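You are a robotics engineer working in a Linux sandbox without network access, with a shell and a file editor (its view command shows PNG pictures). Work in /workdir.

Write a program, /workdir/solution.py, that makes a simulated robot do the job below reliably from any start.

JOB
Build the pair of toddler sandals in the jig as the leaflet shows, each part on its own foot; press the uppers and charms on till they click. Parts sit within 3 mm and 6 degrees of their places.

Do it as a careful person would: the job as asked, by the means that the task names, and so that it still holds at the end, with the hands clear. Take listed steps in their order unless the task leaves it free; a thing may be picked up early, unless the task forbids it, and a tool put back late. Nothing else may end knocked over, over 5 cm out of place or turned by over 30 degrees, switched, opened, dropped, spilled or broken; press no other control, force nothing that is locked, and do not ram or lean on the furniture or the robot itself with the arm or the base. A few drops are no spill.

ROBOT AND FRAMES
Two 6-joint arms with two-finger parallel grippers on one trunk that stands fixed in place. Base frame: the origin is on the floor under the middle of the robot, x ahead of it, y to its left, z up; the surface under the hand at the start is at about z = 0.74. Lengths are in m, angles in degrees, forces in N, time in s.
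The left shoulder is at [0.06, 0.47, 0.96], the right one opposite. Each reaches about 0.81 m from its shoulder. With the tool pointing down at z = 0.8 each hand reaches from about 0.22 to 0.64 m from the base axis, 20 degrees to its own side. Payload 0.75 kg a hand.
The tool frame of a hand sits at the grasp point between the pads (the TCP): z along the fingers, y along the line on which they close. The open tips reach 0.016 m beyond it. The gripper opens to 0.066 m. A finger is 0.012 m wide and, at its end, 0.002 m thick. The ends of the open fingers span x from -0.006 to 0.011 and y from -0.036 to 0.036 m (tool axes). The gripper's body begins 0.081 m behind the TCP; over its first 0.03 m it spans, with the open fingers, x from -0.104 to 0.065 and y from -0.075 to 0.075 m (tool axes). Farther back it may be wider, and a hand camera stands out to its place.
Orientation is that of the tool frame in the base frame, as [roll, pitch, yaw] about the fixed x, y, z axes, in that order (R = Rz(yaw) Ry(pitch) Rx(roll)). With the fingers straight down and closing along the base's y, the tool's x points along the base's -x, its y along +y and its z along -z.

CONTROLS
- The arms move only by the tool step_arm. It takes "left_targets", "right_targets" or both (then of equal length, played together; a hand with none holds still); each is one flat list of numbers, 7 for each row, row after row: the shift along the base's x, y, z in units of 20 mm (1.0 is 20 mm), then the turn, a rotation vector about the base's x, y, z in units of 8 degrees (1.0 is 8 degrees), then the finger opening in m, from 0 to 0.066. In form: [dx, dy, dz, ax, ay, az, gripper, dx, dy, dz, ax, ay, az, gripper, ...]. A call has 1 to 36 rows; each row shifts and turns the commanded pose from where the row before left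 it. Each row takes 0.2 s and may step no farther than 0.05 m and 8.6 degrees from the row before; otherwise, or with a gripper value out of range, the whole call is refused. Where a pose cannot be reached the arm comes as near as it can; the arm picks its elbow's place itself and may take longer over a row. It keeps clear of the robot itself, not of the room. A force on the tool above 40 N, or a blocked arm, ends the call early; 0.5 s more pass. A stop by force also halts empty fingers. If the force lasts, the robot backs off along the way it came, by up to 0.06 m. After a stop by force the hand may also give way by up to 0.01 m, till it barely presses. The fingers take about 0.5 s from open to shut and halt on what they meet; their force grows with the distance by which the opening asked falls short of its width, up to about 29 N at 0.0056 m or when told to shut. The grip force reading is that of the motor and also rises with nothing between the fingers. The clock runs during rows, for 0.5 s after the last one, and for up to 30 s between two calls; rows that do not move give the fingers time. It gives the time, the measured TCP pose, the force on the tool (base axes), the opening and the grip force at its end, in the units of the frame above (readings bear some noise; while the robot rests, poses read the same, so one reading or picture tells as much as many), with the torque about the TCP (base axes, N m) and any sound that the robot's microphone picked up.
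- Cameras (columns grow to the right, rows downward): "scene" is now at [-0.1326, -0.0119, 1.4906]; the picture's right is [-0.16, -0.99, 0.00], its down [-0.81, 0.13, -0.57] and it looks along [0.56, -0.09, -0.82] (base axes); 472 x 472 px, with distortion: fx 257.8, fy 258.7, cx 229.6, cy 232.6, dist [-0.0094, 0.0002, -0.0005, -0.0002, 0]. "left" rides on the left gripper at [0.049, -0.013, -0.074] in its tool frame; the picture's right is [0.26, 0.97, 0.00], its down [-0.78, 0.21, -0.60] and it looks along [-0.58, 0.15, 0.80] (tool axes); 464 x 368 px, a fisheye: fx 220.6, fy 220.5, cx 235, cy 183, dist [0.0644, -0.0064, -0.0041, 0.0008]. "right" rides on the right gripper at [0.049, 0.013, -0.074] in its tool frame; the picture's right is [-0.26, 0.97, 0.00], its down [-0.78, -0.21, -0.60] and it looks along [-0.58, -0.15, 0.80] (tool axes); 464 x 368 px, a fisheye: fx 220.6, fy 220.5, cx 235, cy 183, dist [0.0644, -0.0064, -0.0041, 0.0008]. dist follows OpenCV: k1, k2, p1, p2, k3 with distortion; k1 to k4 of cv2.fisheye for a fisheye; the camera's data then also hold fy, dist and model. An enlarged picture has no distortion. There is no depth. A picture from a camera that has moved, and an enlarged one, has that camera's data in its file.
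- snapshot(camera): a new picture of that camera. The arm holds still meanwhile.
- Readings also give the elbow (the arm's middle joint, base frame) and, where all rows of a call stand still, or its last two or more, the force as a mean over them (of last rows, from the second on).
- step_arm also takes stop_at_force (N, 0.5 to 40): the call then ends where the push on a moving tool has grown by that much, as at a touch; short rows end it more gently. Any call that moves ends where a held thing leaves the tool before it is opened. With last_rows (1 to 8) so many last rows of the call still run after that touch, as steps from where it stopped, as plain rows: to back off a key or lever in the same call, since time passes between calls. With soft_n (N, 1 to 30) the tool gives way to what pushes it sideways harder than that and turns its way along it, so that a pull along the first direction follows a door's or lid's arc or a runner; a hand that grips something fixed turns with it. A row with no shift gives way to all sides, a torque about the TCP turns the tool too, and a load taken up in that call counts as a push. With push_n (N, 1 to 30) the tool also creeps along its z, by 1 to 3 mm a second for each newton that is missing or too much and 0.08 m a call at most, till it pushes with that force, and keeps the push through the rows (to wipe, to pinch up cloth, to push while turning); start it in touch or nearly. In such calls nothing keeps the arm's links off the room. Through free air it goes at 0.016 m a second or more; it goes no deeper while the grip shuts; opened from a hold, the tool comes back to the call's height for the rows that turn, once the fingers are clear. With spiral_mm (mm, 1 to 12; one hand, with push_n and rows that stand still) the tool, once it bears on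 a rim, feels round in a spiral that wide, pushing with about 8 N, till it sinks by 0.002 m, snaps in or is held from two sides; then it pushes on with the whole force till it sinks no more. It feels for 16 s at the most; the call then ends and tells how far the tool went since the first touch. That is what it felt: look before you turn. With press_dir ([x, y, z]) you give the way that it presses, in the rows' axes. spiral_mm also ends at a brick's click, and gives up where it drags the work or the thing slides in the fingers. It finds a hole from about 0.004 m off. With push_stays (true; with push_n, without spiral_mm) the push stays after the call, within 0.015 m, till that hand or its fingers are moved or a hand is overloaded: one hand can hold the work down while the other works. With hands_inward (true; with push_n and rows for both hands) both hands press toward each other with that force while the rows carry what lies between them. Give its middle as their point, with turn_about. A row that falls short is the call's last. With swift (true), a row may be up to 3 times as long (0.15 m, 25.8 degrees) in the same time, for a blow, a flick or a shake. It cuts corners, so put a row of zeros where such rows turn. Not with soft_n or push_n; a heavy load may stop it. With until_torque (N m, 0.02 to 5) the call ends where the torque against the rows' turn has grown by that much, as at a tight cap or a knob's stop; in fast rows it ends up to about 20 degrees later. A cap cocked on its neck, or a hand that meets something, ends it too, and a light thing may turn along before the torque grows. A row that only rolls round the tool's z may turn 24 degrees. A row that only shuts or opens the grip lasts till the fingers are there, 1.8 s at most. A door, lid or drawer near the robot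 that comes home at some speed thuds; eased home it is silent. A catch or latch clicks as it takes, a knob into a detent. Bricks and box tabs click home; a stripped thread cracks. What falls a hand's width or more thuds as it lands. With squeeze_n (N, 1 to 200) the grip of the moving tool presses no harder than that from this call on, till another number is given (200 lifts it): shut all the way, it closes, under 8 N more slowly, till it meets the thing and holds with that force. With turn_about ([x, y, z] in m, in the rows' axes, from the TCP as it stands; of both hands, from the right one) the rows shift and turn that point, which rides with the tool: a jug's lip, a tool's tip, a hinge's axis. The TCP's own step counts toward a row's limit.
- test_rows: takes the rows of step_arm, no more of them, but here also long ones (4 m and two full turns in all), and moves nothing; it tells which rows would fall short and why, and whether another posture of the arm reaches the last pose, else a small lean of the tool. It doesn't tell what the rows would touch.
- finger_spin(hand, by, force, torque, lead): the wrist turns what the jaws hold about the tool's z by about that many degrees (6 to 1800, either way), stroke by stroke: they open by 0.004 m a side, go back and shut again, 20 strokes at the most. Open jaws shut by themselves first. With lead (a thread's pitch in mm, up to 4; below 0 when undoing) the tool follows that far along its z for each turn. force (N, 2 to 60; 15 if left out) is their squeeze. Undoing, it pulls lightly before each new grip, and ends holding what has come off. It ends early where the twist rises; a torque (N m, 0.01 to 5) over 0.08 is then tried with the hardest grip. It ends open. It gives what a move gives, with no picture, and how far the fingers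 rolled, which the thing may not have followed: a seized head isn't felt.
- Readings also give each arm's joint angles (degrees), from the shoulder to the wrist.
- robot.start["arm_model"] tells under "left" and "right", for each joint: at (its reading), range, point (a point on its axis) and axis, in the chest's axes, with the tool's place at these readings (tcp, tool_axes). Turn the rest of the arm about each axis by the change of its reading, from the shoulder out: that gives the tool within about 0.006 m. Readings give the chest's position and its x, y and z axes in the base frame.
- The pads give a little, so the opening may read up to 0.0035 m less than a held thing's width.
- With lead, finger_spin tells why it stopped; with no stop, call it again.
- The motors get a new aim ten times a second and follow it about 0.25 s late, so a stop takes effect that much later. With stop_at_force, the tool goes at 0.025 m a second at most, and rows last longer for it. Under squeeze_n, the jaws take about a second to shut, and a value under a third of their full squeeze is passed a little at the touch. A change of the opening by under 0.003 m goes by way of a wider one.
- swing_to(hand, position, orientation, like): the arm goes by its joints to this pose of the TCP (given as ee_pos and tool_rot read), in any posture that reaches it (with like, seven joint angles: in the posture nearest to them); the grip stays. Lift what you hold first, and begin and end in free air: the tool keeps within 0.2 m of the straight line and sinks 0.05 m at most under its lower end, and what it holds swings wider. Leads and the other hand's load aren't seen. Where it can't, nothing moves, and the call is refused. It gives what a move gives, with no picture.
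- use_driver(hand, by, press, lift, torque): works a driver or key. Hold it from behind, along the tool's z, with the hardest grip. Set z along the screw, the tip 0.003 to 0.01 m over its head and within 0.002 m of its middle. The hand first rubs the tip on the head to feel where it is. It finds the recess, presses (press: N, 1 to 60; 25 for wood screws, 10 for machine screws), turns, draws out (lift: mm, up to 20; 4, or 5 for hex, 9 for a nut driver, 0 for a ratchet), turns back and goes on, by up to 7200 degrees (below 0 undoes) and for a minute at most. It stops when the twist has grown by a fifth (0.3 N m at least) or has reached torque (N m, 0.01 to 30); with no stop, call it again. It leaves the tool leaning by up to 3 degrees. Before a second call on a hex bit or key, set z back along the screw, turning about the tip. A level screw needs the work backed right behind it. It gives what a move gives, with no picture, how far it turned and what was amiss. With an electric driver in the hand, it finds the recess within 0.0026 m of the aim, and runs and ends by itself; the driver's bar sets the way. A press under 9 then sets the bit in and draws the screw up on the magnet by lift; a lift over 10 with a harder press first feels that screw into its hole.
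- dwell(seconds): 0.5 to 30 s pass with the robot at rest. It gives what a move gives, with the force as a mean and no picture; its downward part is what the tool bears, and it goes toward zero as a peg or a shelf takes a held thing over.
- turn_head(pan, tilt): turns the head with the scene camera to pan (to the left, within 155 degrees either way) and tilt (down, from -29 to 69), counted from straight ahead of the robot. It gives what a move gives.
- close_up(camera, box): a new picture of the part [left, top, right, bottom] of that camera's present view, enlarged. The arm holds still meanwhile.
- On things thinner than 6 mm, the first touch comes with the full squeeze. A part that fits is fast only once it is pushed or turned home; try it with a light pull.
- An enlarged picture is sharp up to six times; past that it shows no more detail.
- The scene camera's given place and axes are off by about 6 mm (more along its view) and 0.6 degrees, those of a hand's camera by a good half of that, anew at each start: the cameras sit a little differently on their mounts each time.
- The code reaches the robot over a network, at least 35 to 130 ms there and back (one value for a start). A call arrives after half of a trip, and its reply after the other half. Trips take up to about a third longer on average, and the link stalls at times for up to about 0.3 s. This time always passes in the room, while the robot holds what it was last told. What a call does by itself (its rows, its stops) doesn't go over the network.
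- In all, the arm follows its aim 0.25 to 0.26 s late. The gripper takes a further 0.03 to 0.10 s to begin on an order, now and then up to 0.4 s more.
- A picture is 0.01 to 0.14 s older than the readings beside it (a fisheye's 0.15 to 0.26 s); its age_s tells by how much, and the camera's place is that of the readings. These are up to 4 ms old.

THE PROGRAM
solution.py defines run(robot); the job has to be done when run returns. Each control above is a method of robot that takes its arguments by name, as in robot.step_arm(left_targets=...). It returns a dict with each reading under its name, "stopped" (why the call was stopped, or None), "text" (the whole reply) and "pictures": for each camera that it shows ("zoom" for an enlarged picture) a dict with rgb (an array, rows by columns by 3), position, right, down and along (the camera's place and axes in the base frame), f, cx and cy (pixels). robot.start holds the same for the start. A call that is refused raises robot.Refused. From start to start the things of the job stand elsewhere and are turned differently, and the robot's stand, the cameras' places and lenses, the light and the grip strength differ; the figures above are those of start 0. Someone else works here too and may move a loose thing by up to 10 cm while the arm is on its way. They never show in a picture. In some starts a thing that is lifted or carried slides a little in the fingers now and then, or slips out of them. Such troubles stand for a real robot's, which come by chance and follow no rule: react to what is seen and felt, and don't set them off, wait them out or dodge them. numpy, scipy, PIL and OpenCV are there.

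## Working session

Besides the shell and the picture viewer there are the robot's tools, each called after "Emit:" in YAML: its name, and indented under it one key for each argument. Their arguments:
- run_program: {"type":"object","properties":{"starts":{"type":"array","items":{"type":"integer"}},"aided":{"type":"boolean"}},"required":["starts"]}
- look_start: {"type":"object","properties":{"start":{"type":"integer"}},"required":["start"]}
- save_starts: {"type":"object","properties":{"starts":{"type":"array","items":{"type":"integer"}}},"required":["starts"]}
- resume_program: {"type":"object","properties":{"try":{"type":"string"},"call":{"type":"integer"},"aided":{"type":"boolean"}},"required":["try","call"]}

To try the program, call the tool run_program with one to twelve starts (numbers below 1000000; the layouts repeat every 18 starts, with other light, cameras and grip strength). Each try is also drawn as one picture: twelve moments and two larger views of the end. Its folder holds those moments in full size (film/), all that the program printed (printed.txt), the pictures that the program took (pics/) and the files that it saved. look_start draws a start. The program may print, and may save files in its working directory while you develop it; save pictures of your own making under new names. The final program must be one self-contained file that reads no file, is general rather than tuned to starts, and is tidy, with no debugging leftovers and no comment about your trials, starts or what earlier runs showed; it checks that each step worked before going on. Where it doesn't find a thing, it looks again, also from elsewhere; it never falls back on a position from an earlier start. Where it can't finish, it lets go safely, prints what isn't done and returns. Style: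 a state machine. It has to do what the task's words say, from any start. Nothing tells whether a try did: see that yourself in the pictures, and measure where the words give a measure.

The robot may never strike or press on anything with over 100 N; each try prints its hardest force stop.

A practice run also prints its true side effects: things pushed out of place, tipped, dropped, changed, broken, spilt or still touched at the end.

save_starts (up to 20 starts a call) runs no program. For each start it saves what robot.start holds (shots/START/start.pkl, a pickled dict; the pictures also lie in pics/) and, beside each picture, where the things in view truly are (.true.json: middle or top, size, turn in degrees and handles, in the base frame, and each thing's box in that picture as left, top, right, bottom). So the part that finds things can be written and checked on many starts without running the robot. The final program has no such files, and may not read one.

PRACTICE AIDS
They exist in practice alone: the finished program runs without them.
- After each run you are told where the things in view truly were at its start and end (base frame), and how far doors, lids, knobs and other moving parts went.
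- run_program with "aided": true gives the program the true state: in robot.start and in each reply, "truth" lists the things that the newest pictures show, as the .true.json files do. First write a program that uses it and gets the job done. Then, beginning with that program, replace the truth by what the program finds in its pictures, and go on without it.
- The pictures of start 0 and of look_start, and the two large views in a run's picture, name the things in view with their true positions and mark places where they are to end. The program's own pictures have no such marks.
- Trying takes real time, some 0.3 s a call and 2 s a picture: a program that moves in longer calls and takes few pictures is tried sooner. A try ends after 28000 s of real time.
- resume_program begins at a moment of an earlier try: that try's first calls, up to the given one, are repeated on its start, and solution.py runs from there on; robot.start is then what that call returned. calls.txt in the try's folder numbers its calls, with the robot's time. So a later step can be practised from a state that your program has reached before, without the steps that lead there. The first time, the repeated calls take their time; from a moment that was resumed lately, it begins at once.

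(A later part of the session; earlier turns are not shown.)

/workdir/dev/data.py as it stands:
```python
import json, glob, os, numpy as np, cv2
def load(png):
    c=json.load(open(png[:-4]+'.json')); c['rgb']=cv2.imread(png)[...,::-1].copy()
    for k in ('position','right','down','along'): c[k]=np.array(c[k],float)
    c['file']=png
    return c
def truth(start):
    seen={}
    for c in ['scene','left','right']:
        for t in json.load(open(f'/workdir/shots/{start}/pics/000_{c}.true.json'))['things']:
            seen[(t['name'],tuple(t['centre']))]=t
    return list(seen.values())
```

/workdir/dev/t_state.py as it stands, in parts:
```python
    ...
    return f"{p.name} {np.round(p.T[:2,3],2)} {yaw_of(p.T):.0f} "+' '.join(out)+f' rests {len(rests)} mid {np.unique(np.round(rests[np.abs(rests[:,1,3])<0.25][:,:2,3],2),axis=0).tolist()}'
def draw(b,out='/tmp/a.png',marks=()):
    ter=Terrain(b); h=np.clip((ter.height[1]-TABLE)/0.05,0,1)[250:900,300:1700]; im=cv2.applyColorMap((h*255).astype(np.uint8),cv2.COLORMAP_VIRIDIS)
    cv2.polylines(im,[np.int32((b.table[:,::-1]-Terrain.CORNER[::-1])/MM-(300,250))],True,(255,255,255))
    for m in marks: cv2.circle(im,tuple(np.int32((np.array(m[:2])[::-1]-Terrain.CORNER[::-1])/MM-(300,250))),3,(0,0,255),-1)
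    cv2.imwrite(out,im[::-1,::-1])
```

View /workdir/runs/033_start111/film.png

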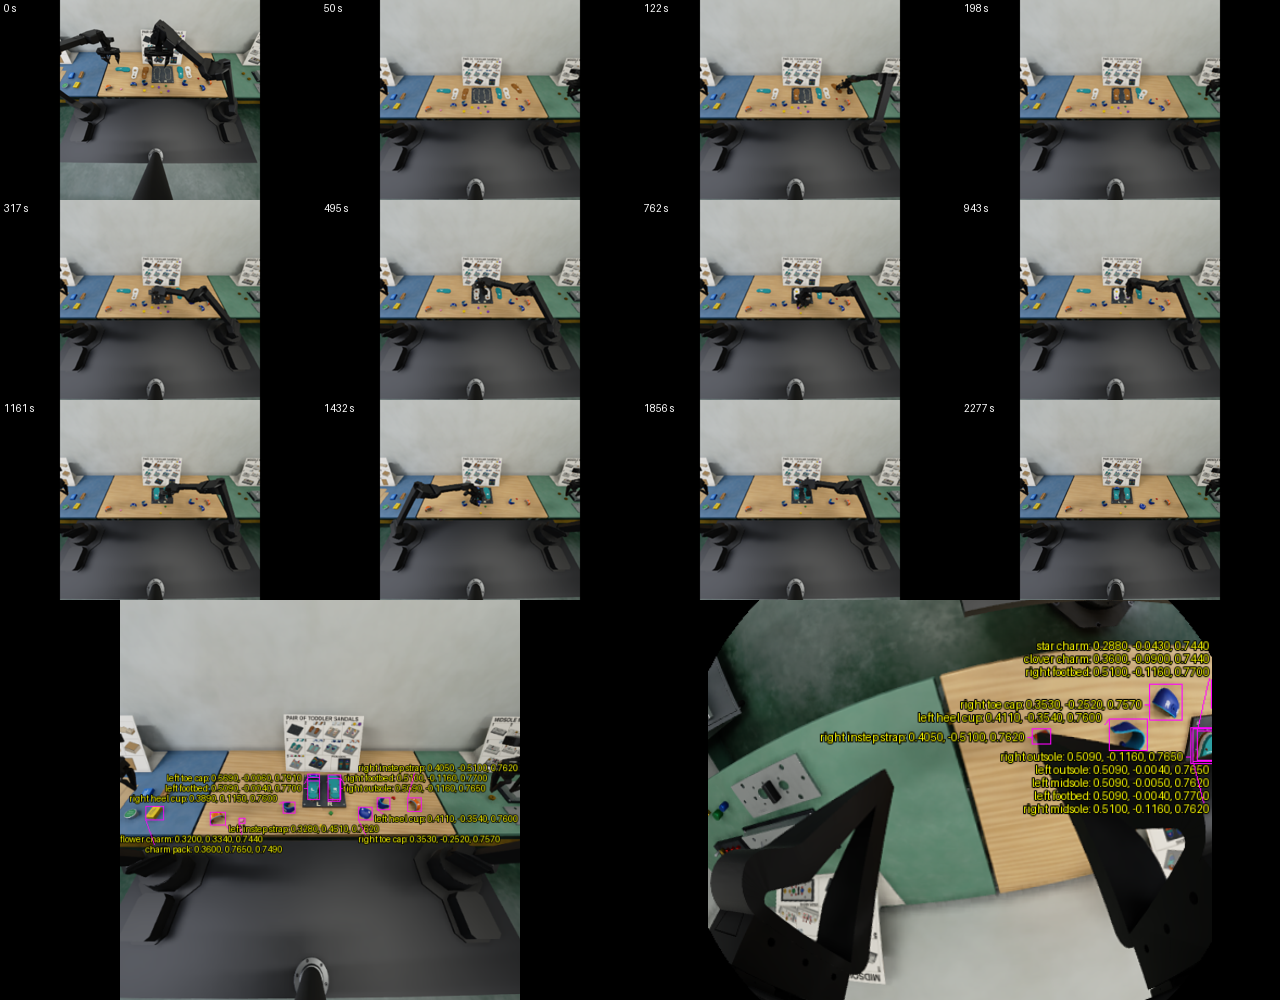

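```bash
cd /workdir; ls runs/033_start111 runs/033_start111/film; ls runs/033_start111/pics | wc -l; head -5 runs/033_start111/calls.txt | cut -c1-300; grep -n -i "left the tool\|heard\|thud" runs/033_start111/calls.txt | cut -c1-200 | head -30
```

```text
runs/033_start111:
calls.txt
film
film.png
pics
printed.txt
solution.py

runs/033_start111/film:
00_0s.png
01_50s.png
02_122s.png
03_198s.png
04_317s.png
05_495s.png
06_762s.png
07_943s.png
08_1161s.png
09_1432s.png
10_1856s.png
11_2277s.png
742
1 1.5 s swing_to
2 2.3 s step_arm
3 3.0 s snapshot
4 4.3 s step_arm
5 4.9 s snapshot
```

```bash
cd /workdir; ls runs/033_start111/pics | sed -n '1,12p'; cat runs/033_start111/pics/$(ls runs/033_start111/pics | grep json | tail -1); echo; awk '$2>1150' runs/033_start111/calls.txt | awk '{printf "%s:%s:%s ", $1, int($2), substr($4,1,5)} END{print ""}' | fold -w 220 | head -60
```

```text
000_left.json
000_left.png
000_right.json
000_right.png
000_scene.json
000_scene.png
003_left.json
003_left.png
005_left.json
005_left.png
010_right.json
010_right.png
{"position": [0.5393, -0.1086, 0.8928], "right": [-0.1584, -0.9872, 0.0192], "down": [-0.984, 0.1563, -0.0859], "along": [0.0818, -0.0325, -0.9961], "f": 273.2, "cx": 240.1, "cy": 335.1, "age_s": 0.224}
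626:1150:snaps 627:1151:close 628:1155:step_ 629:1156:step_ 630:1158:step_ 631:1161:step_ 632:1163:step_ 633:1164:step_ 634:1166:step_ 635:1168:step_ 636:1169:step_ 637:1171:step_ 638:1173:step_ 639:1175:step_ 640:1176:s
tep_ 641:1178:step_ 642:1180:step_ 643:1181:snaps 644:1182:close 645:1186:step_ 646:1189:step_ 647:1191:step_ 648:1193:step_ 649:1194:step_ 650:1196:step_ 651:1200:step_ 652:1202:step_ 653:1208:step_ 654:1208:snaps 655:1
209:close 656:1215:step_ 657:1216:snaps 658:1219:step_ 659:1220:snaps 660:1223:step_ 661:1224:step_ 662:1226:step_ 663:1228:step_ 664:1230:step_ 665:1232:step_ 666:1235:step_ 667:1235:snaps 668:1238:step_ 669:1239:snaps 
670:1240:close 671:1244:step_ 672:1246:step_ 673:1248:step_ 674:1250:step_ 675:1252:step_ 676:1254:step_ 677:1256:step_ 678:1258:step_ 679:1260:step_ 680:1261:step_ 681:1263:step_ 682:1265:step_ 683:1268:step_ 684:1269:s
tep_ 685:1271:step_ 686:1273:step_ 687:1275:step_ 688:1277:step_ 689:1279:step_ 690:1281:step_ 691:1284:step_ 692:1286:step_ 693:1287:snaps 694:1290:step_ 695:1291:snaps 696:1292:close 697:1296:step_ 698:1297:step_ 699:1
299:step_ 700:1301:step_ 701:1303:step_ 702:1306:step_ 703:1307:step_ 704:1309:step_ 705:1311:step_ 706:1313:step_ 707:1314:step_ 708:1316:step_ 709:1318:step_ 710:1319:step_ 711:1321:step_ 712:1324:step_ 713:1324:snaps 
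714:1325:close 715:1329:step_ 716:1332:step_ 717:1334:step_ 718:1336:step_ 719:1338:step_ 720:1339:step_ 721:1343:step_ 722:1346:step_ 723:1351:step_ 724:1352:snaps 725:1352:close 726:1359:step_ 727:1360:snaps 728:1364:s
tep_ 729:1364:snaps 730:1366:step_ 731:1368:step_ 732:1370:step_ 733:1371:step_ 734:1374:step_ 735:1379:step_ 736:1380:snaps 737:1383:step_ 738:1384:snaps 739:1385:close 740:1389:step_ 741:1391:step_ 742:1393:step_ 743:1
395:step_ 744:1396:step_ 745:1397:step_ 746:1399:step_ 747:1402:step_ 748:1403:snaps 749:1403:close 750:1411:step_ 751:1414:step_ 752:1415:snaps 753:1418:step_ 754:1419:snaps 755:1421:step_ 756:1423:step_ 757:1424:step_ 
758:1427:step_ 759:1431:step_ 760:1431:snaps 761:1434:step_ 762:1437:step_ 763:1438:step_ 764:1440:step_ 765:1441:snaps 766:1441:close 767:1447:step_ 768:1451:step_ 769:1452:snaps 770:1455:step_ 771:1455:snaps 772:1458:s
tep_ 773:1460:step_ 774:1461:step_ 775:1463:step_ 776:1466:step_ 777:1473:step_ 778:1473:snaps 779:1477:step_ 780:1478:snaps 781:1479:close 782:1484:step_ 783:1486:step_ 784:1488:step_ 785:1490:step_ 786:1492:step_ 787:1
494:step_ 788:1495:step_ 789:1497:step_ 790:1499:step_ 791:1501:step_ 792:1503:step_ 793:1505:step_ 794:1507:step_ 795:1509:step_ 796:1511:step_ 797:1513:step_ 798:1514:step_ 799:1517:step_ 800:1520:step_ 801:1522:step_ 
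802:1523:snaps 803:1526:step_ 804:1527:snaps 805:1528:close 806:1533:step_ 807:1535:step_ 808:1537:step_ 809:1538:step_ 810:1540:step_ 811:1542:step_ 812:1544:step_ 813:1546:step_ 814:1548:step_ 815:1550:step_ 816:1552:s
tep_ 817:1554:step_ 818:1556:step_ 819:1558:step_ 820:1559:step_ 821:1561:step_ 822:1563:step_ 823:1565:step_ 824:1567:step_ 825:1569:step_ 826:1572:step_ 827:1579:step_ 828:1579:snaps 829:1582:step_ 830:1584:step_ 831:1
586:step_ 832:1588:step_ 833:1589:snaps 834:1589:close 835:1593:step_ 836:1593:snaps 837:1596:step_ 838:1596:snaps 839:1598:step_ 840:1600:step_ 841:1602:step_ 842:1604:step_ 843:1606:step_ 844:1608:step_ 845:1612:step_ 
846:1613:snaps 847:1617:step_ 848:1617:snaps 849:1618:close 850:1623:step_ 851:1625:step_ 852:1627:step_ 853:1629:step_ 854:1631:step_ 855:1633:step_ 856:1635:step_ 857:1637:step_ 858:1639:step_ 859:1641:step_ 860:1643:s
tep_ 861:1645:step_ 862:1647:step_ 863:1648:step_ 864:1650:step_ 865:1652:step_ 866:1654:step_ 867:1657:step_ 868:1660:step_ 869:1660:snaps 870:1664:step_ 871:1665:snaps 872:1666:close 873:1670:step_ 874:1672:step_ 875:1
674:step_ 876:1676:step_ 877:1678:step_ 878:1680:step_ 879:1681:step_ 880:1683:step_ 881:1685:step_ 882:1687:step_ 883:1689:step_ 884:1691:step_ 885:1693:step_ 886:1695:step_ 887:1697:step_ 888:1699:step_ 889:1701:step_ 
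890:1703:step_ 891:1706:step_ 892:1709:step_ 893:1709:snaps 894:1713:step_ 895:1714:snaps 896:1715:close 897:1719:step_ 898:1721:step_ 899:1723:step_ 900:1725:step_ 901:1727:step_ 902:1729:step_ 903:1731:step_ 904:1733:s
tep_ 905:1735:step_ 906:1737:step_ 907:1739:step_ 908:1741:step_ 909:1743:step_ 910:1744:step_ 911:1746:step_ 912:1748:step_ 913:1750:step_ 914:1752:step_ 915:1755:step_ 916:1757:step_ 917:1758:snaps 918:1762:step_ 919:1
762:snaps 920:1764:close 921:1768:step_ 922:1770:step_ 923:1772:step_ 924:1774:step_ 925:1776:step_ 926:1778:step_ 927:1780:step_ 928:1781:step_ 929:1783:step_ 930:1785:step_ 931:1787:step_ 932:1789:step_ 933:1791:step_ 
934:1793:step_ 935:1795:step_ 936:1797:step_ 937:1798:step_ 938:1800:step_ 939:1802:step_ 940:1806:step_ 941:1808:step_ 942:1809:snaps 943:1812:step_ 944:1813:snaps 945:1814:close 946:1819:step_ 947:1820:step_ 948:1822:s
tep_ 949:1824:step_ 950:1826:step_ 951:1828:step_ 952:1830:step_ 953:1832:step_ 954:1834:step_ 955:1835:step_ 956:1837:step_ 957:1840:step_ 958:1841:step_ 959:1843:step_ 960:1845:step_ 961:1847:step_ 962:1849:step_ 963:1
851:step_ 964:1853:step_ 965:1856:step_ 966:1858:step_ 967:1859:snaps 968:1863:step_ 969:1863:snaps 970:1864:close 971:1869:step_ 972:1871:step_ 973:1873:step_ 974:1874:step_ 975:1876:step_ 976:1878:step_ 977:1880:step_ 
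978:1882:step_ 979:1884:step_ 980:1886:step_ 981:1888:step_ 982:1890:step_ 983:1892:step_ 984:1894:step_ 985:1896:step_ 986:1897:step_ 987:1899:step_ 988:1901:step_ 989:1903:step_ 990:1905:step_ 991:1908:step_ 992:1914:s
tep_ 993:1915:snaps 994:1918:step_ 995:1920:step_ 996:1921:step_ 997:1924:step_ 998:1924:snaps 999:1925:close 1000:1930:step_ 1001:1931:snaps 1002:1933:step_ 1003:1934:snaps 1004:1936:step_ 1005:1938:step_ 1006:1940:step
_ 1007:1941:step_ 1008:1944:step_ 1009:1949:step_ 1010:1950:snaps 1011:1953:step_ 1012:1954:snaps 1013:1955:close 1014:1960:step_ 1015:1962:step_ 1016:1963:step_ 1017:1965:step_ 1018:1967:step_ 1019:1969:step_ 1020:1971:
step_ 1021:1973:step_ 1022:1975:step_ 1023:1977:step_ 1024:1979:step_ 1025:1980:step_ 1026:1983:step_ 1027:1985:step_ 1028:1986:step_ 1029:1988:step_ 1030:1990:step_ 1031:1992:step_ 1032:1994:step_ 1033:1996:step_ 1034:1
999:step_ 1035:2001:step_ 1036:2002:snaps 1037:2005:step_ 1038:2006:snaps 1039:2007:close 1040:2011:step_ 1041:2013:step_ 1042:2015:step_ 1043:2017:step_ 1044:2018:step_ 1045:2021:step_ 1046:2023:step_ 1047:2024:step_ 10
48:2026:step_ 1049:2028:step_ 1050:2030:step_ 1051:2032:step_ 1052:2034:step_ 1053:2036:step_ 1054:2038:step_ 1055:2040:step_ 1056:2041:step_ 1057:2043:step_ 1058:2045:step_ 1059:2047:step_ 1060:2050:step_ 1061:2053:step
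_ 1062:2054:snaps 1063:2057:step_ 1064:2058:snaps 1065:2059:close 1066:2063:step_ 1067:2065:step_ 1068:2067:step_ 1069:2069:step_ 1070:2071:step_ 1071:2073:step_ 1072:2075:step_ 1073:2077:step_ 1074:2078:step_ 1075:2080:
step_ 1076:2082:step_ 1077:2084:step_ 1078:2086:step_ 1079:2088:step_ 1080:2090:step_ 1081:2092:step_ 1082:2093:step_ 1083:2095:step_ 1084:2097:step_ 1085:2099:step_ 1086:2103:step_ 1087:2105:step_ 1088:2106:snaps 1089:2
109:step_ 1090:2109:snaps 1091:2110:close 1092:2114:step_ 1093:2116:step_ 1094:2118:step_ 1095:2120:step_ 1096:2122:step_ 1097:2124:step_ 1098:2126:step_ 1099:2128:step_ 1100:2130:step_ 1101:2132:step_ 1102:2133:step_ 11
03:2135:step_ 1104:2137:step_ 1105:2139:step_ 1106:2141:step_ 1107:2143:step_ 1108:2145:step_ 1109:2147:step_ 1110:2148:step_ 1111:2151:step_ 1112:2154:step_ 1113:2158:step_ 1114:2159:snaps 1115:2162:step_ 1116:2163:snap
s 1117:2163:close 1118:2167:step_ 1119:2169:step_ 1120:2171:step_ 1121:2173:step_ 1122:2175:step_ 1123:2177:step_ 1124:2179:step_ 1125:2181:step_ 1126:2182:step_ 1127:2184:step_ 1128:2186:step_ 1129:2188:step_ 1130:2190:
step_ 1131:2192:step_ 1132:2194:step_ 1133:2196:step_ 1134:2198:step_ 1135:2199:step_ 1136:2201:step_ 1137:2203:step_ 1138:2206:step_ 1139:2209:step_ 1140:2209:snaps 1141:2212:step_ 1142:2213:snaps 1143:2214:close 1144:2
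218:step_ 1145:2220:step_ 1146:2221:step_ 1147:2223:step_ 1148:2225:step_ 1149:2227:step_ 1150:2229:step_ 1151:2231:step_ 1152:2233:step_ 1153:2235:step_ 1154:2237:step_ 1155:2239:step_ 1156:2241:step_ 1157:2243:step_ 11
58:2244:step_ 1159:2246:step_ 1160:2248:step_ 1161:2250:step_ 1162:2252:step_ 1163:2254:step_ 1164:2257:step_ 1165:2262:step_ 1166:2263:snaps 1167:2266:step_ 1168:2268:step_ 1169:2269:step_ 1170:2271:step_ 1171:2272:snap
s 1172:2272:close 1173:2277:step_ 
```

```bash
cd /workdir; cat dev/harness.py; cat dev/lib.py; cat dev/mk.py
```

```text
import pickle, glob, os, sys, traceback
np.set_printoptions(precision=2,suppress=True,linewidth=220)
MOVES=[]
cv2.setNumThreads(1)
TNAME={'instep strap':'strap'}
def _kind(name):
    if name.endswith('cushion'): return name,None
    if 'charm' in name: return next((c for c in CHARMS if c in name),name),None
    if name.split()[0] not in ('left','right'): return name,None
    k=name.split(' ',1)[1]; return TNAME.get(k,k),name[0].upper()
class Spy:
    def __init__(s,robot): s._r=robot; s.calls=0; s.start=robot.start; s.Refused=robot.Refused; s.time=robot.start['time']; s.truth=None; s.keys=set(robot.start); s.trail=[]
    def __getattr__(s,name):
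        f=getattr(s._r,name)
        def g(**k):
            s.calls+=1; r=f(**k); s.time=r.get('time',s.time)
            if r.get('truth') is not None and r.get('pictures'): s.truth=r['truth']
            new={k for k in set(r)-s.keys if 'times' not in k and 'joints allow' not in k and 'mean' not in k and k!='taken'}
            if new: print('NEW KEYS',{n:str(r[n])[:100] for n in new}); s.keys|=new
            for l in r.get('text','').split('\n'):
                if any(w in l for w in ('click','sound','heard','thud','slip')): print(f'   [{s.calls}] TEXT',l[:200])
            if r.get('stopped'): print(f'   [{s.calls}] STOP',r['stopped'])
            return r
        return g
class DevJob(Job):
    nlook=0
    def log(s,*a): print(f'[{s.spy.calls} {s.spy.time:.0f}s {time.time()-s.t0:.0f}r]',*a,flush=True)
    def off(s,D):
        d=untwist(D); return np.r_[d[:3]/MM,np.degrees(d[3:])]
    def true_of(s,p,T):
        tr=s.spy.truth
        if not tr: return None
        if isinstance(tr,dict): tr=tr.get('things',tr)
        c=[t for t in tr if _kind(t['name'])[0]==p.kind and _kind(t['name'])[1] in (None,p.foot)]
        if not c: return None
        m=apply(T,p.mesh.middle); return min(c,key=lambda t:np.linalg.norm(np.array(t['centre'])-m))
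    def vs_truth(s,p,T):
        t=s.true_of(p,T)
        if t is None: return ''
        m=apply(T,p.mesh.middle)
        return f"true-est {(np.array(t['centre'])-m)/MM} yaw {wrap(t['yaw']-yaw_of(T),KINDS[p.kind][1]):.1f} tilt {t['tilt']}"
    def log_look(s,arm,pictures,expected,eye,bodies,subject,blur):
        msg=f"look#{s.nlook} {arm.hand} blur {blur:.1f} d {s.off(inverse(expected[0])@eye)} "+' '.join(f"{p.foot}{p.kind[:4]}:{b.support:.2f}/{b.seen}" for p,b in bodies.items() if b.seen>10 and p is not subject)
        if subject in bodies:
            b=bodies[subject]
            if b.carried: msg+=f"\n      held {b.support:.2f}/{b.seen} moved {s.off(inverse(arm.hold)@b.T)} {s.vs_truth(subject,eye@b.T)}"
            else: msg+=f"\n      focus {b.support:.2f}/{b.seen} moved {s.off(inverse(subject.T)@b.T)} {s.vs_truth(subject,b.T)}"
        s.log(msg)
        D=dict(pics=[{k:v for k,v in p.__dict__.items() if k not in('rgb','_maps')} for p in pictures],expected=expected,eye=eye,q=arm.q,hand=arm.hand,width=arm.width,truth=s.spy.truth,
               parts=[(p.kind,p.foot,p.shape,p.state,p.T,b.T,b.doubt) for p,b in bodies.items() if not b.carried],focus=subject and not arm.held and (subject.kind,subject.foot),
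               held=arm.held and (arm.held.shape,arm.hold,bodies[arm.held].T,bodies[arm.held].doubt),calls=s.spy.calls)
        os.makedirs('looks',exist_ok=True); pickle.dump(D,open(f'looks/{s.nlook:03d}.pkl','wb')); s.nlook+=1
    def log_scout(s,picture,eye,point,body):
        s.log('scouted',point,body and (round(body.score,2),round(body.support,2),body.askew,round(tilt_of(body.T)),body.middle()),body and s.vs_truth(s.part,body.T))
        os.makedirs('scouts',exist_ok=True); s.nscout+=1
        pickle.dump(dict(pic={k:v for k,v in picture.__dict__.items() if k not in('rgb','_maps')},eye=eye,point=point,T=body and body.T,shape=s.part.shape,width=s.arm.width,truth=s.spy.truth,known=[(p.kind,p.foot,p.state,p.T) for p in s.bench.known()],table=s.bench.table,leaflet=s.bench.leaflet),open(f'scouts/{s.nscout:03d}.pkl','wb'))
    nscout=0
    PLAIN=(np.ndarray,int,float,str,bool,type(None),np.floating,np.integer,np.bool_)
    def dump(s):
        pl=lambda o:{k:v for k,v in o.__dict__.items() if isinstance(v,s.PLAIN)}
        b=s.bench
        D=dict(time=s.spy.time,calls=s.spy.calls,job={k:v for k,v in pl(s).items() if k!='t0'},bench=pl(b),view={k:v for k,v in b.view.__dict__.items() if k!='_maps'},parts=[pl(p) for p in [b.jig]+b.parts],arms=[pl(a) for a in s.arms],
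               pos=[a.reply[a.hand+'_ee_pos'] for a in s.arms],arm=s.arm and s.arm.hand)
        os.makedirs('states',exist_ok=True); pickle.dump(D,open(f'states/{s.spy.calls:04d}.pkl','wb')); pickle.dump(MOVES,open('moves.pkl','wb'))
    def restore(s,start):
        best=None
        for f in sorted(glob.glob('/workdir/runs/*/states/*.pkl'),key=os.path.getmtime)[::-1][:400]:
            D=pickle.load(open(f,'rb'))
            e=abs(D['time']-start['time'])/1000+min(np.linalg.norm(np.subtract(p,start[h+'_ee_pos'])) for p,h in zip(D['pos'],SIDES) if h==(D['arm'] or 'left'))
            if best is None or e<best[0]-1e-9: best=(e,f,D)
        e,f,D=best; print('RESTORE',f,e); b=s.bench
        s.__dict__.update(D['job']); b.__dict__.update(D['bench']); b.view=Picture.__new__(Picture); b.view.__dict__.update(D['view'],_maps={})
        b.jig.__dict__.update(D['parts'][0])
        for d in D['parts'][1:]: b.part(d['kind'],d['foot']).__dict__.update(d)
        if int(f.split('/')[3][:3])<=20:
            for p in b.parts:
                if p.T is not None and p.kind=='toe cap': p.T=p.T@pose(np.array([-0.3*(1 if p.foot=='L' else -1),-2.4,0])*MM)
        for a,d in zip(s.arms,D['arms']): a.__dict__.update(d); a.take(start)
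        s.ear.holding=len(b.fastened())
        s.spy.calls=D['calls']; s.arm=next((a for a in s.arms if a.hand==D['arm']),None)
    def choose(s):
        s.dump()
        if STOP_AFTER and s.bench.part(*STOP_AFTER).state=='placed': return s.finish
        if ORDER: s.bench.parts=sorted(s.bench.parts,key=lambda p:ORDER(p,s))
        if s.spy.time>LIMIT or s.mishaps>5: print('HARD STOP'); return None
        return Job.choose(s)
LIMIT=2300; STOP_AFTER=None; ORDER=None
def run(robot):
    spy=Spy(robot)
    if robot.start['time']>0.5: spy.start=dict(robot.start,pictures=pickle.load(open('/workdir/shots/0/start.pkl','rb'))['pictures'])
    job=DevJob(spy); job.spy=spy; job.t0=time.time()
    out=sys.stdout; sys.stdout=open('log.txt','w',buffering=1)
    try:
        if robot.start['time']>0.5:
            job.restore(robot.start); job.prepare=job.choose
        job.run()
    except Exception: traceback.print_exc(file=sys.stdout); traceback.print_exc(file=out,limit=-3)
    sys.stdout=out; print(open('log.txt').read().strip().split('\n')[-1][:300])
    pickle.dump(MOVES,open('moves.pkl','wb'))
import glob, json, pickle, sys, time
def _src(upto):
    txt=''.join(open(f).read() for f in sorted(glob.glob('/workdir/src/[0-9]*.py')) if int(f.split('/')[-1][:2])<=upto)
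    return txt.replace('#PARAMS',"S = {k: np.array(v, float) for k, v in json.load(open('/workdir/src/params.json')).items()}")
exec(compile(_src(99),'/tmp/all.py','exec')); open('/tmp/all.py','w').write(_src(99))
exec(open('/workdir/dev/data.py').read())
np.set_printoptions(precision=2,suppress=True,linewidth=200)
def overlay(pic,eye,bodies,scale=2,spacing=3,crop=None,found=True):
    im=cv2.resize(pic.raw,None,fx=scale,fy=scale,interpolation=cv2.INTER_CUBIC)
    e=Edges(pic,eye,bodies,spacing)
    if len(e.owner):
        e.locate(eye,bodies); e.search(2.5); m=e.misses()
        for p,w,d in zip(e.pixel,e.weight,m):
            c=(0,255,0) if (w>0.15 and abs(d)<1.2) else (255,0,255)
            cv2.circle(im,tuple(int(round(v*8)) for v in (p+0.5)*scale-0.5),6,c,-1,cv2.LINE_AA,3)
        if crop:
            sel=e.pixel if crop is True else e.pixel[e.owner==crop-1]
            c=(sel.min(0)+sel.max(0))/2; h=np.ptp(sel,axis=0).max()/2+10
            a=np.maximum((c-h)*scale,0).astype(int); b=((c+h)*scale).astype(int); im=im[a[1]:b[1],a[0]:b[0]]
    return im
def sheet(ims,out,cols=3,size=500,labels=None):
    rows=(len(ims)+cols-1)//cols; hh=min(size,max(int(size*im.shape[0]/im.shape[1]) for im in ims)); W=np.zeros((rows*hh,cols*size,3),np.uint8)
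    for k,im in enumerate(ims):
        s=min(size/im.shape[1],hh/im.shape[0]); im=cv2.resize(im,None,fx=s,fy=s,interpolation=cv2.INTER_AREA if s<1 else cv2.INTER_CUBIC)[:hh,:size].copy()
        if labels: cv2.putText(im,str(labels[k]),(3,14),0,0.45,(255,0,0),1,cv2.LINE_AA)
        W[(k//cols)*hh:(k//cols)*hh+im.shape[0],(k%cols)*size:(k%cols)*size+im.shape[1]]=im
    cv2.imwrite(out,W[...,::-1])
TNAME={'outsole':'outsole','midsole':'midsole','footbed':'footbed','toe cap':'toe cap','instep strap':'strap','heel cup':'heel cup'}
_M={}
def mesh_of(kind,foot='L',fresh=False):
    if fresh or (kind,foot) not in _M: _M[kind,foot]=build(kind,foot)
    return _M[kind,foot]
def kind_of(name):
    if name.endswith('cushion'): return name,'L'
    if name.endswith('charm'): return name.split()[0],'L'
    return TNAME[name.split(' ',1)[1]],name[0].upper()
def true_pose(t):
    k=kind_of(t['name']); m=mesh_of(*k)
    T=flat(t['centre'][0],t['centre'][1],0.74,t['yaw'])
    return k,T@pose((-m.middle[0],-m.middle[1],0))
def build(kind,foot): return fingers_mesh(foot) if kind=='fingers' else mesh_for.__wrapped__(kind,foot)
def rpy(r): return Rotation.from_euler('xyz',r,degrees=True).as_matrix()
import sys,glob,json,numpy as np
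# usage: mk.py upto extra files or =code lines...
upto=int(sys.argv[1])
txt=''.join(open(f).read() for f in sorted(glob.glob('/workdir/src/[0-9]*.py')) if int(f.split('/')[-1][:2])<=upto)
P=json.load(open('/workdir/src/params.json'))
txt=txt.replace('#PARAMS','S = {k: np.array(v, float) for k, v in '+repr(P)+'.items()}')
for f in sys.argv[2:]: txt+='\n\n'+(f[1:]+'\n' if f[0]=='=' else open(f).read())
open('/workdir/solution.py','w').write(txt)
compile(txt,'solution.py','exec')
```

```bash
cd /workdir; cat > dev/vp.py <<'E'
# vp.py RUN call... : montage of the program's own pictures
import sys,glob,cv2,numpy as np
run=sys.argv[1]; ims=[]
for a in sys.argv[2:]:
    lo,_,hi=a.partition('-'); 
    for f in sorted(glob.glob(f'/workdir/runs/{run}/pics/*.png'),key=lambda f:int(f.split('/')[-1].split('_')[0])):
        k=int(f.split('/')[-1].split('_')[0])
        if int(lo)<=k<=int(hi or lo): ims.append((f.split('/')[-1][:-4],cv2.imread(f)))
n=len(ims); cols=2 if n<=4 else 3 if n<=9 else 4 if n<=16 else 6; w=1680//cols; h=w*4//5; rows=(n+cols-1)//cols
W=np.zeros((rows*h,cols*w,3),np.uint8)
for k,(name,im) in enumerate(ims):
    s=min(w/im.shape[1],h/im.shape[0]); im=cv2.resize(im,None,fx=s,fy=s,interpolation=cv2.INTER_AREA if s<1 else cv2.INTER_CUBIC)[:h,:w].copy()
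    cv2.putText(im,name,(3,14),0,0.5,(0,0,255),1,cv2.LINE_AA); W[k//cols*h:k//cols*h+im.shape[0],k%cols*w:k%cols*w+im.shape[1]]=im
cv2.imwrite('/tmp/a.png',W); print(n)
E
python3 dev/vp.py 033_start111 714 725 736 739 749 766 778 781 802 805 849 872
```

```text
2
```

View /tmp/a.png

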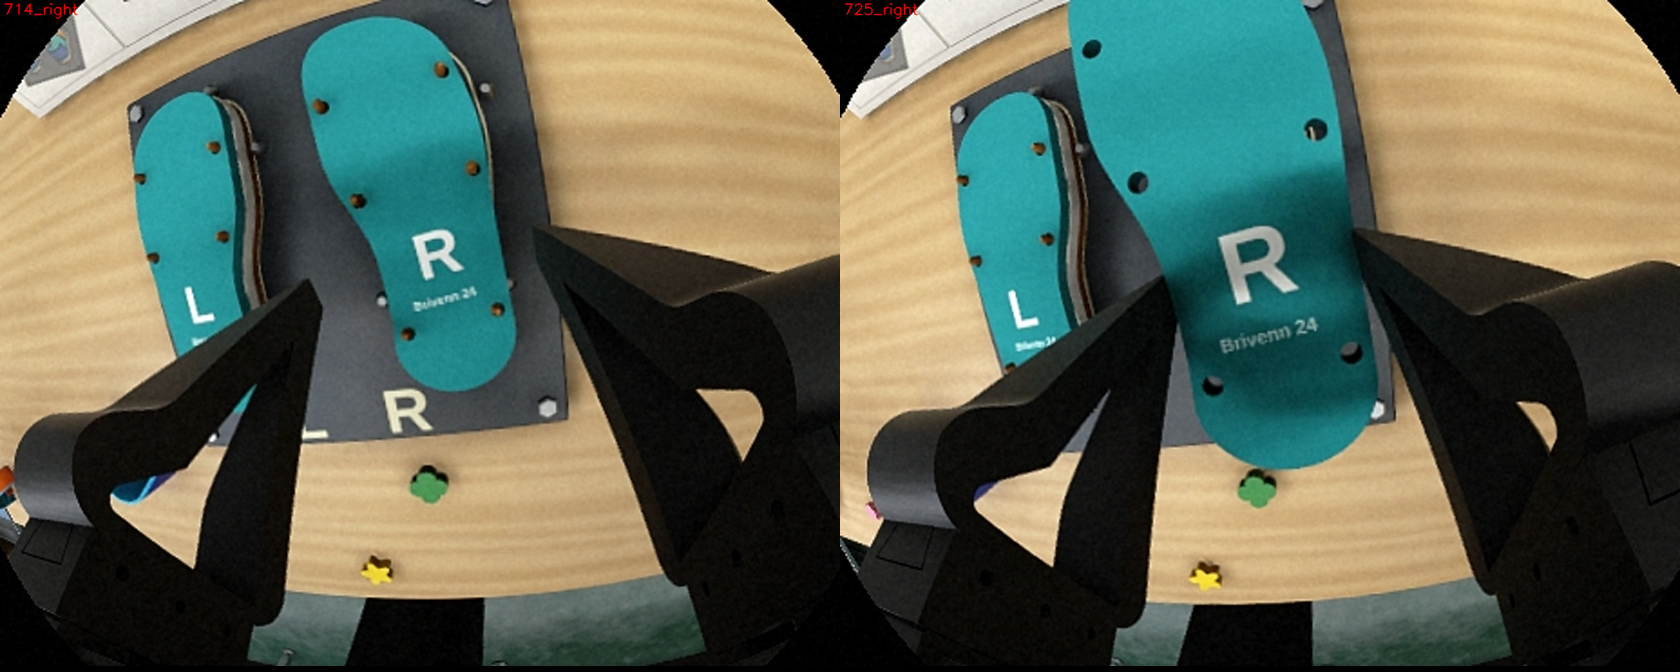

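```bash
cd /workdir; ls runs/033_start111/pics/*.png | xargs -n1 basename | sed 's/.png//' | sort -n | awk '{printf "%s ", $1} END{print ""}' | sed 's/_right/r/g; s/_left/l/g; s/_zoom/z/g; s/_scene/s/g' | fold -w 200; echo; grep -c -E "snapshot|close_up" runs/033_start111/calls.txt; grep -E "snapshot|close_up" runs/033_start111/calls.txt | awk '{printf "%s:%s ", $1, substr($4,1,1)} END{print ""}' | fold -w 200
```

```text
000l 000r 000s 003l 005l 010r 013r 016s 017z 018z 019z 020z 021z 022z 023z 024z 025z 026z 027z 029z 030z 031z 032z 033z 034z 035z 036z 037z 039z 040z 041z 042z 043z 044z 045z 046z 047z 048z 051l 054l 
058r 061r 065l 068l 076l 078l 079z 092l 093z 097r 100r 107r 110r 111z 123r 124z 127r 129r 140z 141z 142z 143z 144z 146r 149z 150z 151z 152z 153z 154z 155z 156z 157z 158z 159z 160z 161z 162z 163z 164z 
166z 167z 168z 169z 170z 171z 172z 173z 174z 175z 176z 177z 178z 179z 180z 182z 183z 184z 185z 186z 187z 188z 189z 190z 191z 192z 193z 194z 195z 196z 198z 199z 200z 201z 202z 203z 204z 205z 206z 207z 
208z 209z 210z 211z 213z 214z 215z 216z 217z 218z 219z 220z 221z 222z 223z 225z 226z 227z 228z 229z 230z 231z 232z 233z 234z 235z 236z 237z 238z 239z 241z 242z 243z 244z 246r 248r 251r 256r 258r 259z 
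272r 273z 275z 276z 277z 278z 280l 283l 292l 297l 298z 302r 304r 312z 313z 314z 315z 316z 319r 321r 327r 329r 330z 344r 345z 348r 349z 351r 352z 362r 363z 365r 366z 372r 373z 378r 379z 381r 382z 384r 
385z 398r 399z 401r 402z 408r 409z 411r 412z 414r 415z 424r 425z 428r 429z 438r 439z 442r 443z 446r 455r 456z 459r 460z 462r 463z 472r 473z 475r 476z 485r 486z 489r 490z 492r 493z 495r 496z 504r 505z 
507r 508z 519r 520z 522r 523z 535r 536z 541r 542z 544r 545z 547r 548z 555r 556z 558r 559z 570r 571z 574r 575z 577r 589r 590z 593l 595l 604l 606l 607z 621l 622z 625r 627r 635r 637r 638z 656r 657z 668r 
669z 671r 673r 680r 682r 683z 700r 701z 711r 712z 714r 716r 725r 727r 728z 751r 754r 755z 772r 773z 783r 784z 787r 789r 796r 798r 799z 808r 809z 812l 814l 820l 826l 827z 830r 832r 839r 841r 842z 864r 
866r 867z 890r 896r 897z 899r 901r 909r 911r 912z 932r 934r 935z 957r 959r 960z 981r 984r 985z 1007r 1009r 1010z 1033r 1035r 1036z 1059r 1064r 1065z 1067r 1069r 1076r 1078r 1080z 1103r 1105r 1106z 112
9r 1132r 1133z 1156r 1158r 1159z 1182r 1184r 1185z 1209r 1211r 1212z 1235r 1240r 1241z 

368
3:s 5:s 9:s 11:s 14:s 15:c 16:c 17:c 18:c 19:c 20:c 21:c 22:c 23:c 24:c 25:c 26:c 27:c 28:c 29:c 30:c 31:c 32:c 33:c 34:c 35:c 36:c 37:c 38:c 39:c 40:c 41:c 42:c 43:c 44:c 46:s 48:s 51:s 53:s 56:s 58:
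s 64:s 66:s 67:c 77:s 78:c 81:s 83:s 89:s 91:s 92:c 102:s 103:c 105:s 107:s 116:c 117:c 118:c 119:c 120:c 122:s 124:c 125:c 126:c 127:c 128:c 129:c 130:c 131:c 132:c 133:c 134:c 135:c 136:c 137:c 138:
c 139:c 140:c 141:c 142:c 143:c 144:c 145:c 146:c 147:c 148:c 149:c 150:c 151:c 152:c 153:c 154:c 155:c 156:c 157:c 158:c 159:c 160:c 161:c 162:c 163:c 164:c 165:c 166:c 167:c 168:c 169:c 170:c 171:c 
172:c 173:c 174:c 175:c 176:c 177:c 178:c 179:c 180:c 181:c 182:c 183:c 184:c 185:c 186:c 187:c 188:c 189:c 190:c 191:c 192:c 193:c 194:c 195:c 196:c 197:c 198:c 199:c 200:c 201:c 202:c 203:c 204:c 20
5:c 206:c 207:c 208:c 209:c 210:c 211:c 212:c 213:c 215:s 217:s 219:s 224:s 226:s 227:c 238:s 239:c 241:c 242:c 243:c 244:c 246:s 248:s 256:s 261:s 262:c 265:s 267:s 275:c 276:c 277:c 278:c 279:c 281:
s 283:s 289:s 291:s 292:c 305:s 306:c 308:s 309:c 311:s 312:c 321:s 322:c 324:s 325:c 331:s 332:c 336:s 337:c 339:s 340:c 342:s 343:c 355:s 356:c 358:s 359:c 364:s 365:c 367:s 368:c 370:s 371:c 380:s 
381:c 383:s 384:c 393:s 394:c 397:s 398:c 400:s 409:s 410:c 412:s 413:c 415:s 416:c 425:s 426:c 428:s 429:c 437:s 438:c 441:s 442:c 444:s 445:c 447:s 448:c 455:s 456:c 458:s 459:c 469:s 470:c 472:s 47
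3:c 484:s 485:c 490:s 491:c 493:s 494:c 496:s 497:c 504:s 505:c 507:s 508:c 518:s 519:c 522:s 523:c 525:s 536:s 537:c 540:s 542:s 550:s 552:s 553:c 567:s 568:c 571:s 573:s 580:s 582:s 583:c 601:s 602:
c 612:s 613:c 615:s 617:s 624:s 626:s 627:c 643:s 644:c 654:s 655:c 657:s 659:s 667:s 669:s 670:c 693:s 695:s 696:c 713:s 714:c 724:s 725:c 727:s 729:s 736:s 738:s 739:c 748:s 749:c 752:s 754:s 760:s 
765:s 766:c 769:s 771:s 778:s 780:s 781:c 802:s 804:s 805:c 828:s 833:s 834:c 836:s 838:s 846:s 848:s 849:c 869:s 871:s 872:c 893:s 895:s 896:c 917:s 919:s 920:c 942:s 944:s 945:c 967:s 969:s 970:c 99
3:s 998:s 999:c 1001:s 1003:s 1010:s 1012:s 1013:c 1036:s 1038:s 1039:c 1062:s 1064:s 1065:c 1088:s 1090:s 1091:c 1114:s 1116:s 1117:c 1140:s 1142:s 1143:c 1166:s 1171:s 1172:c 
```

```bash
cd /workdir; python3 dev/vp.py 033_start111 683 701 712 728 755 773 784 799 809 827 839 842 867 912 935 960
```

```text
16
```

View /tmp/a.png

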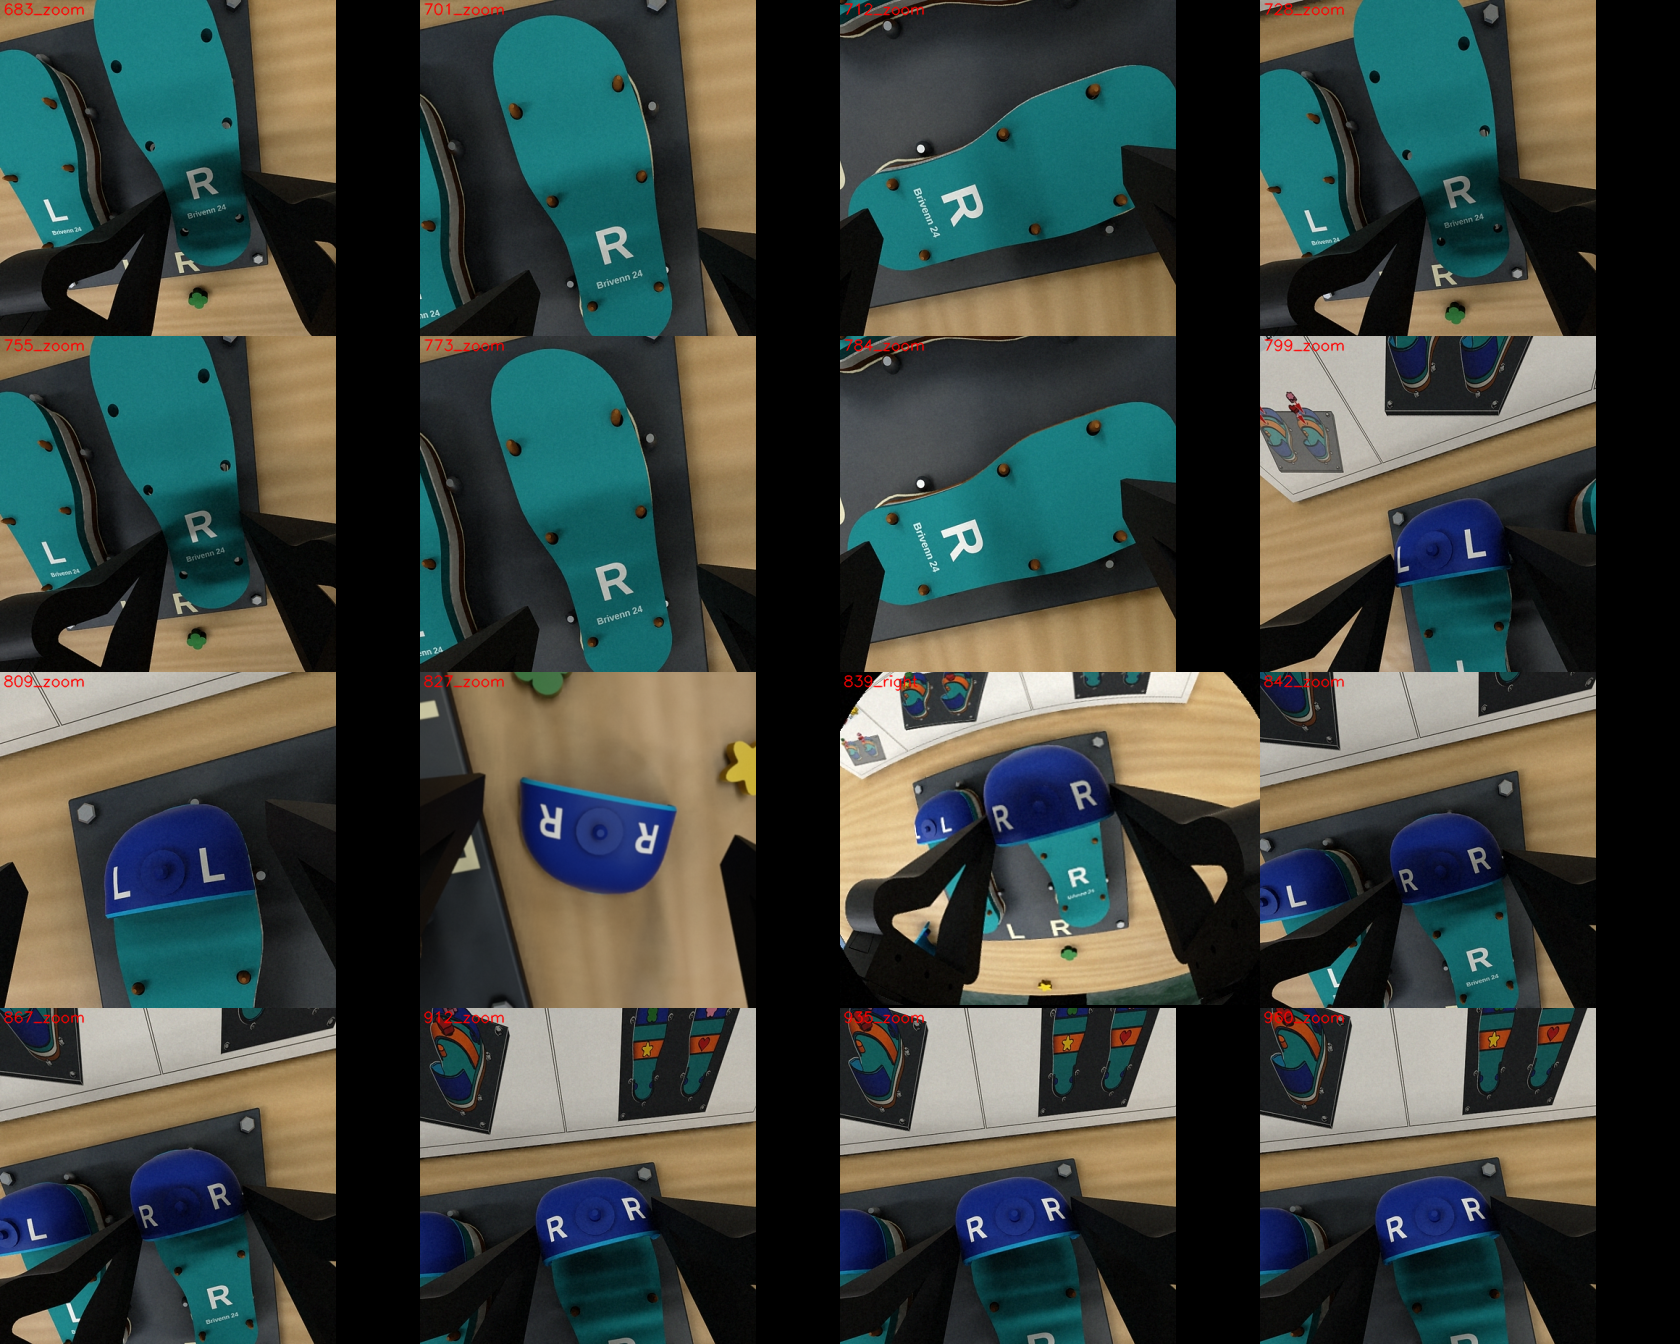

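```bash
cd /workdir; python3 dev/vp.py 033_start111 93 111 124 129 146 246 248 251 256 259 273 280 292 298 302 304 319 321 327 330 345 349 363 373
```

```text
24
```

View /tmp/a.png

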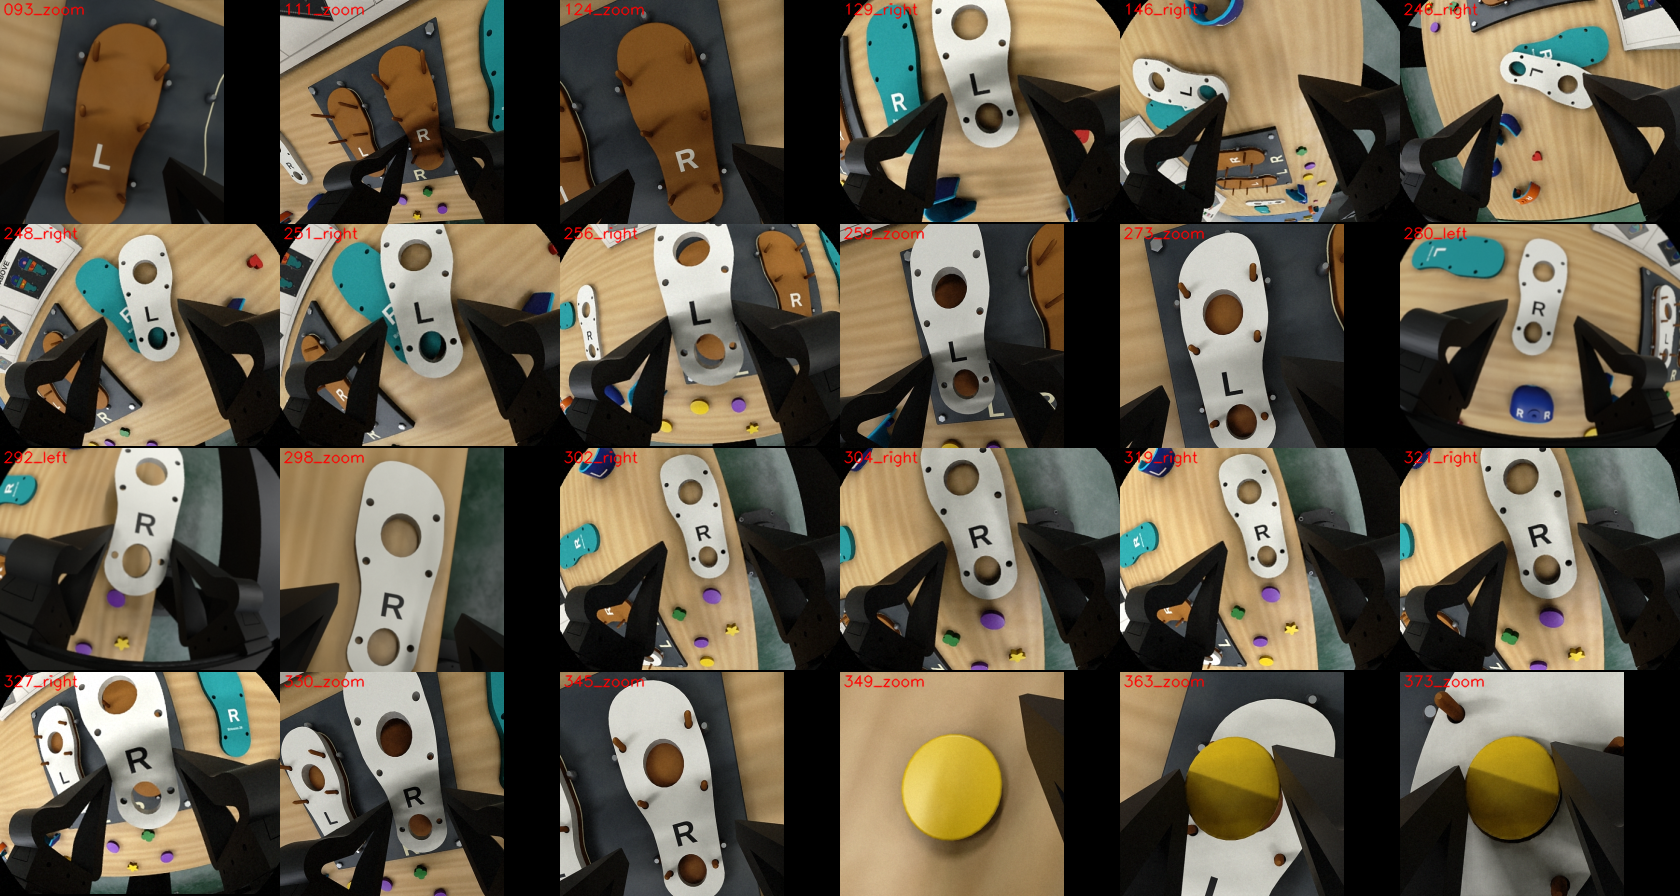

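```bash
cd /workdir; python3 dev/vp.py 033_start111 379 409 425 429 439 443 456 460 473 486 490 505 520 536 542 556 571 575 577 590 622 638 657 669
```

```text
24
```

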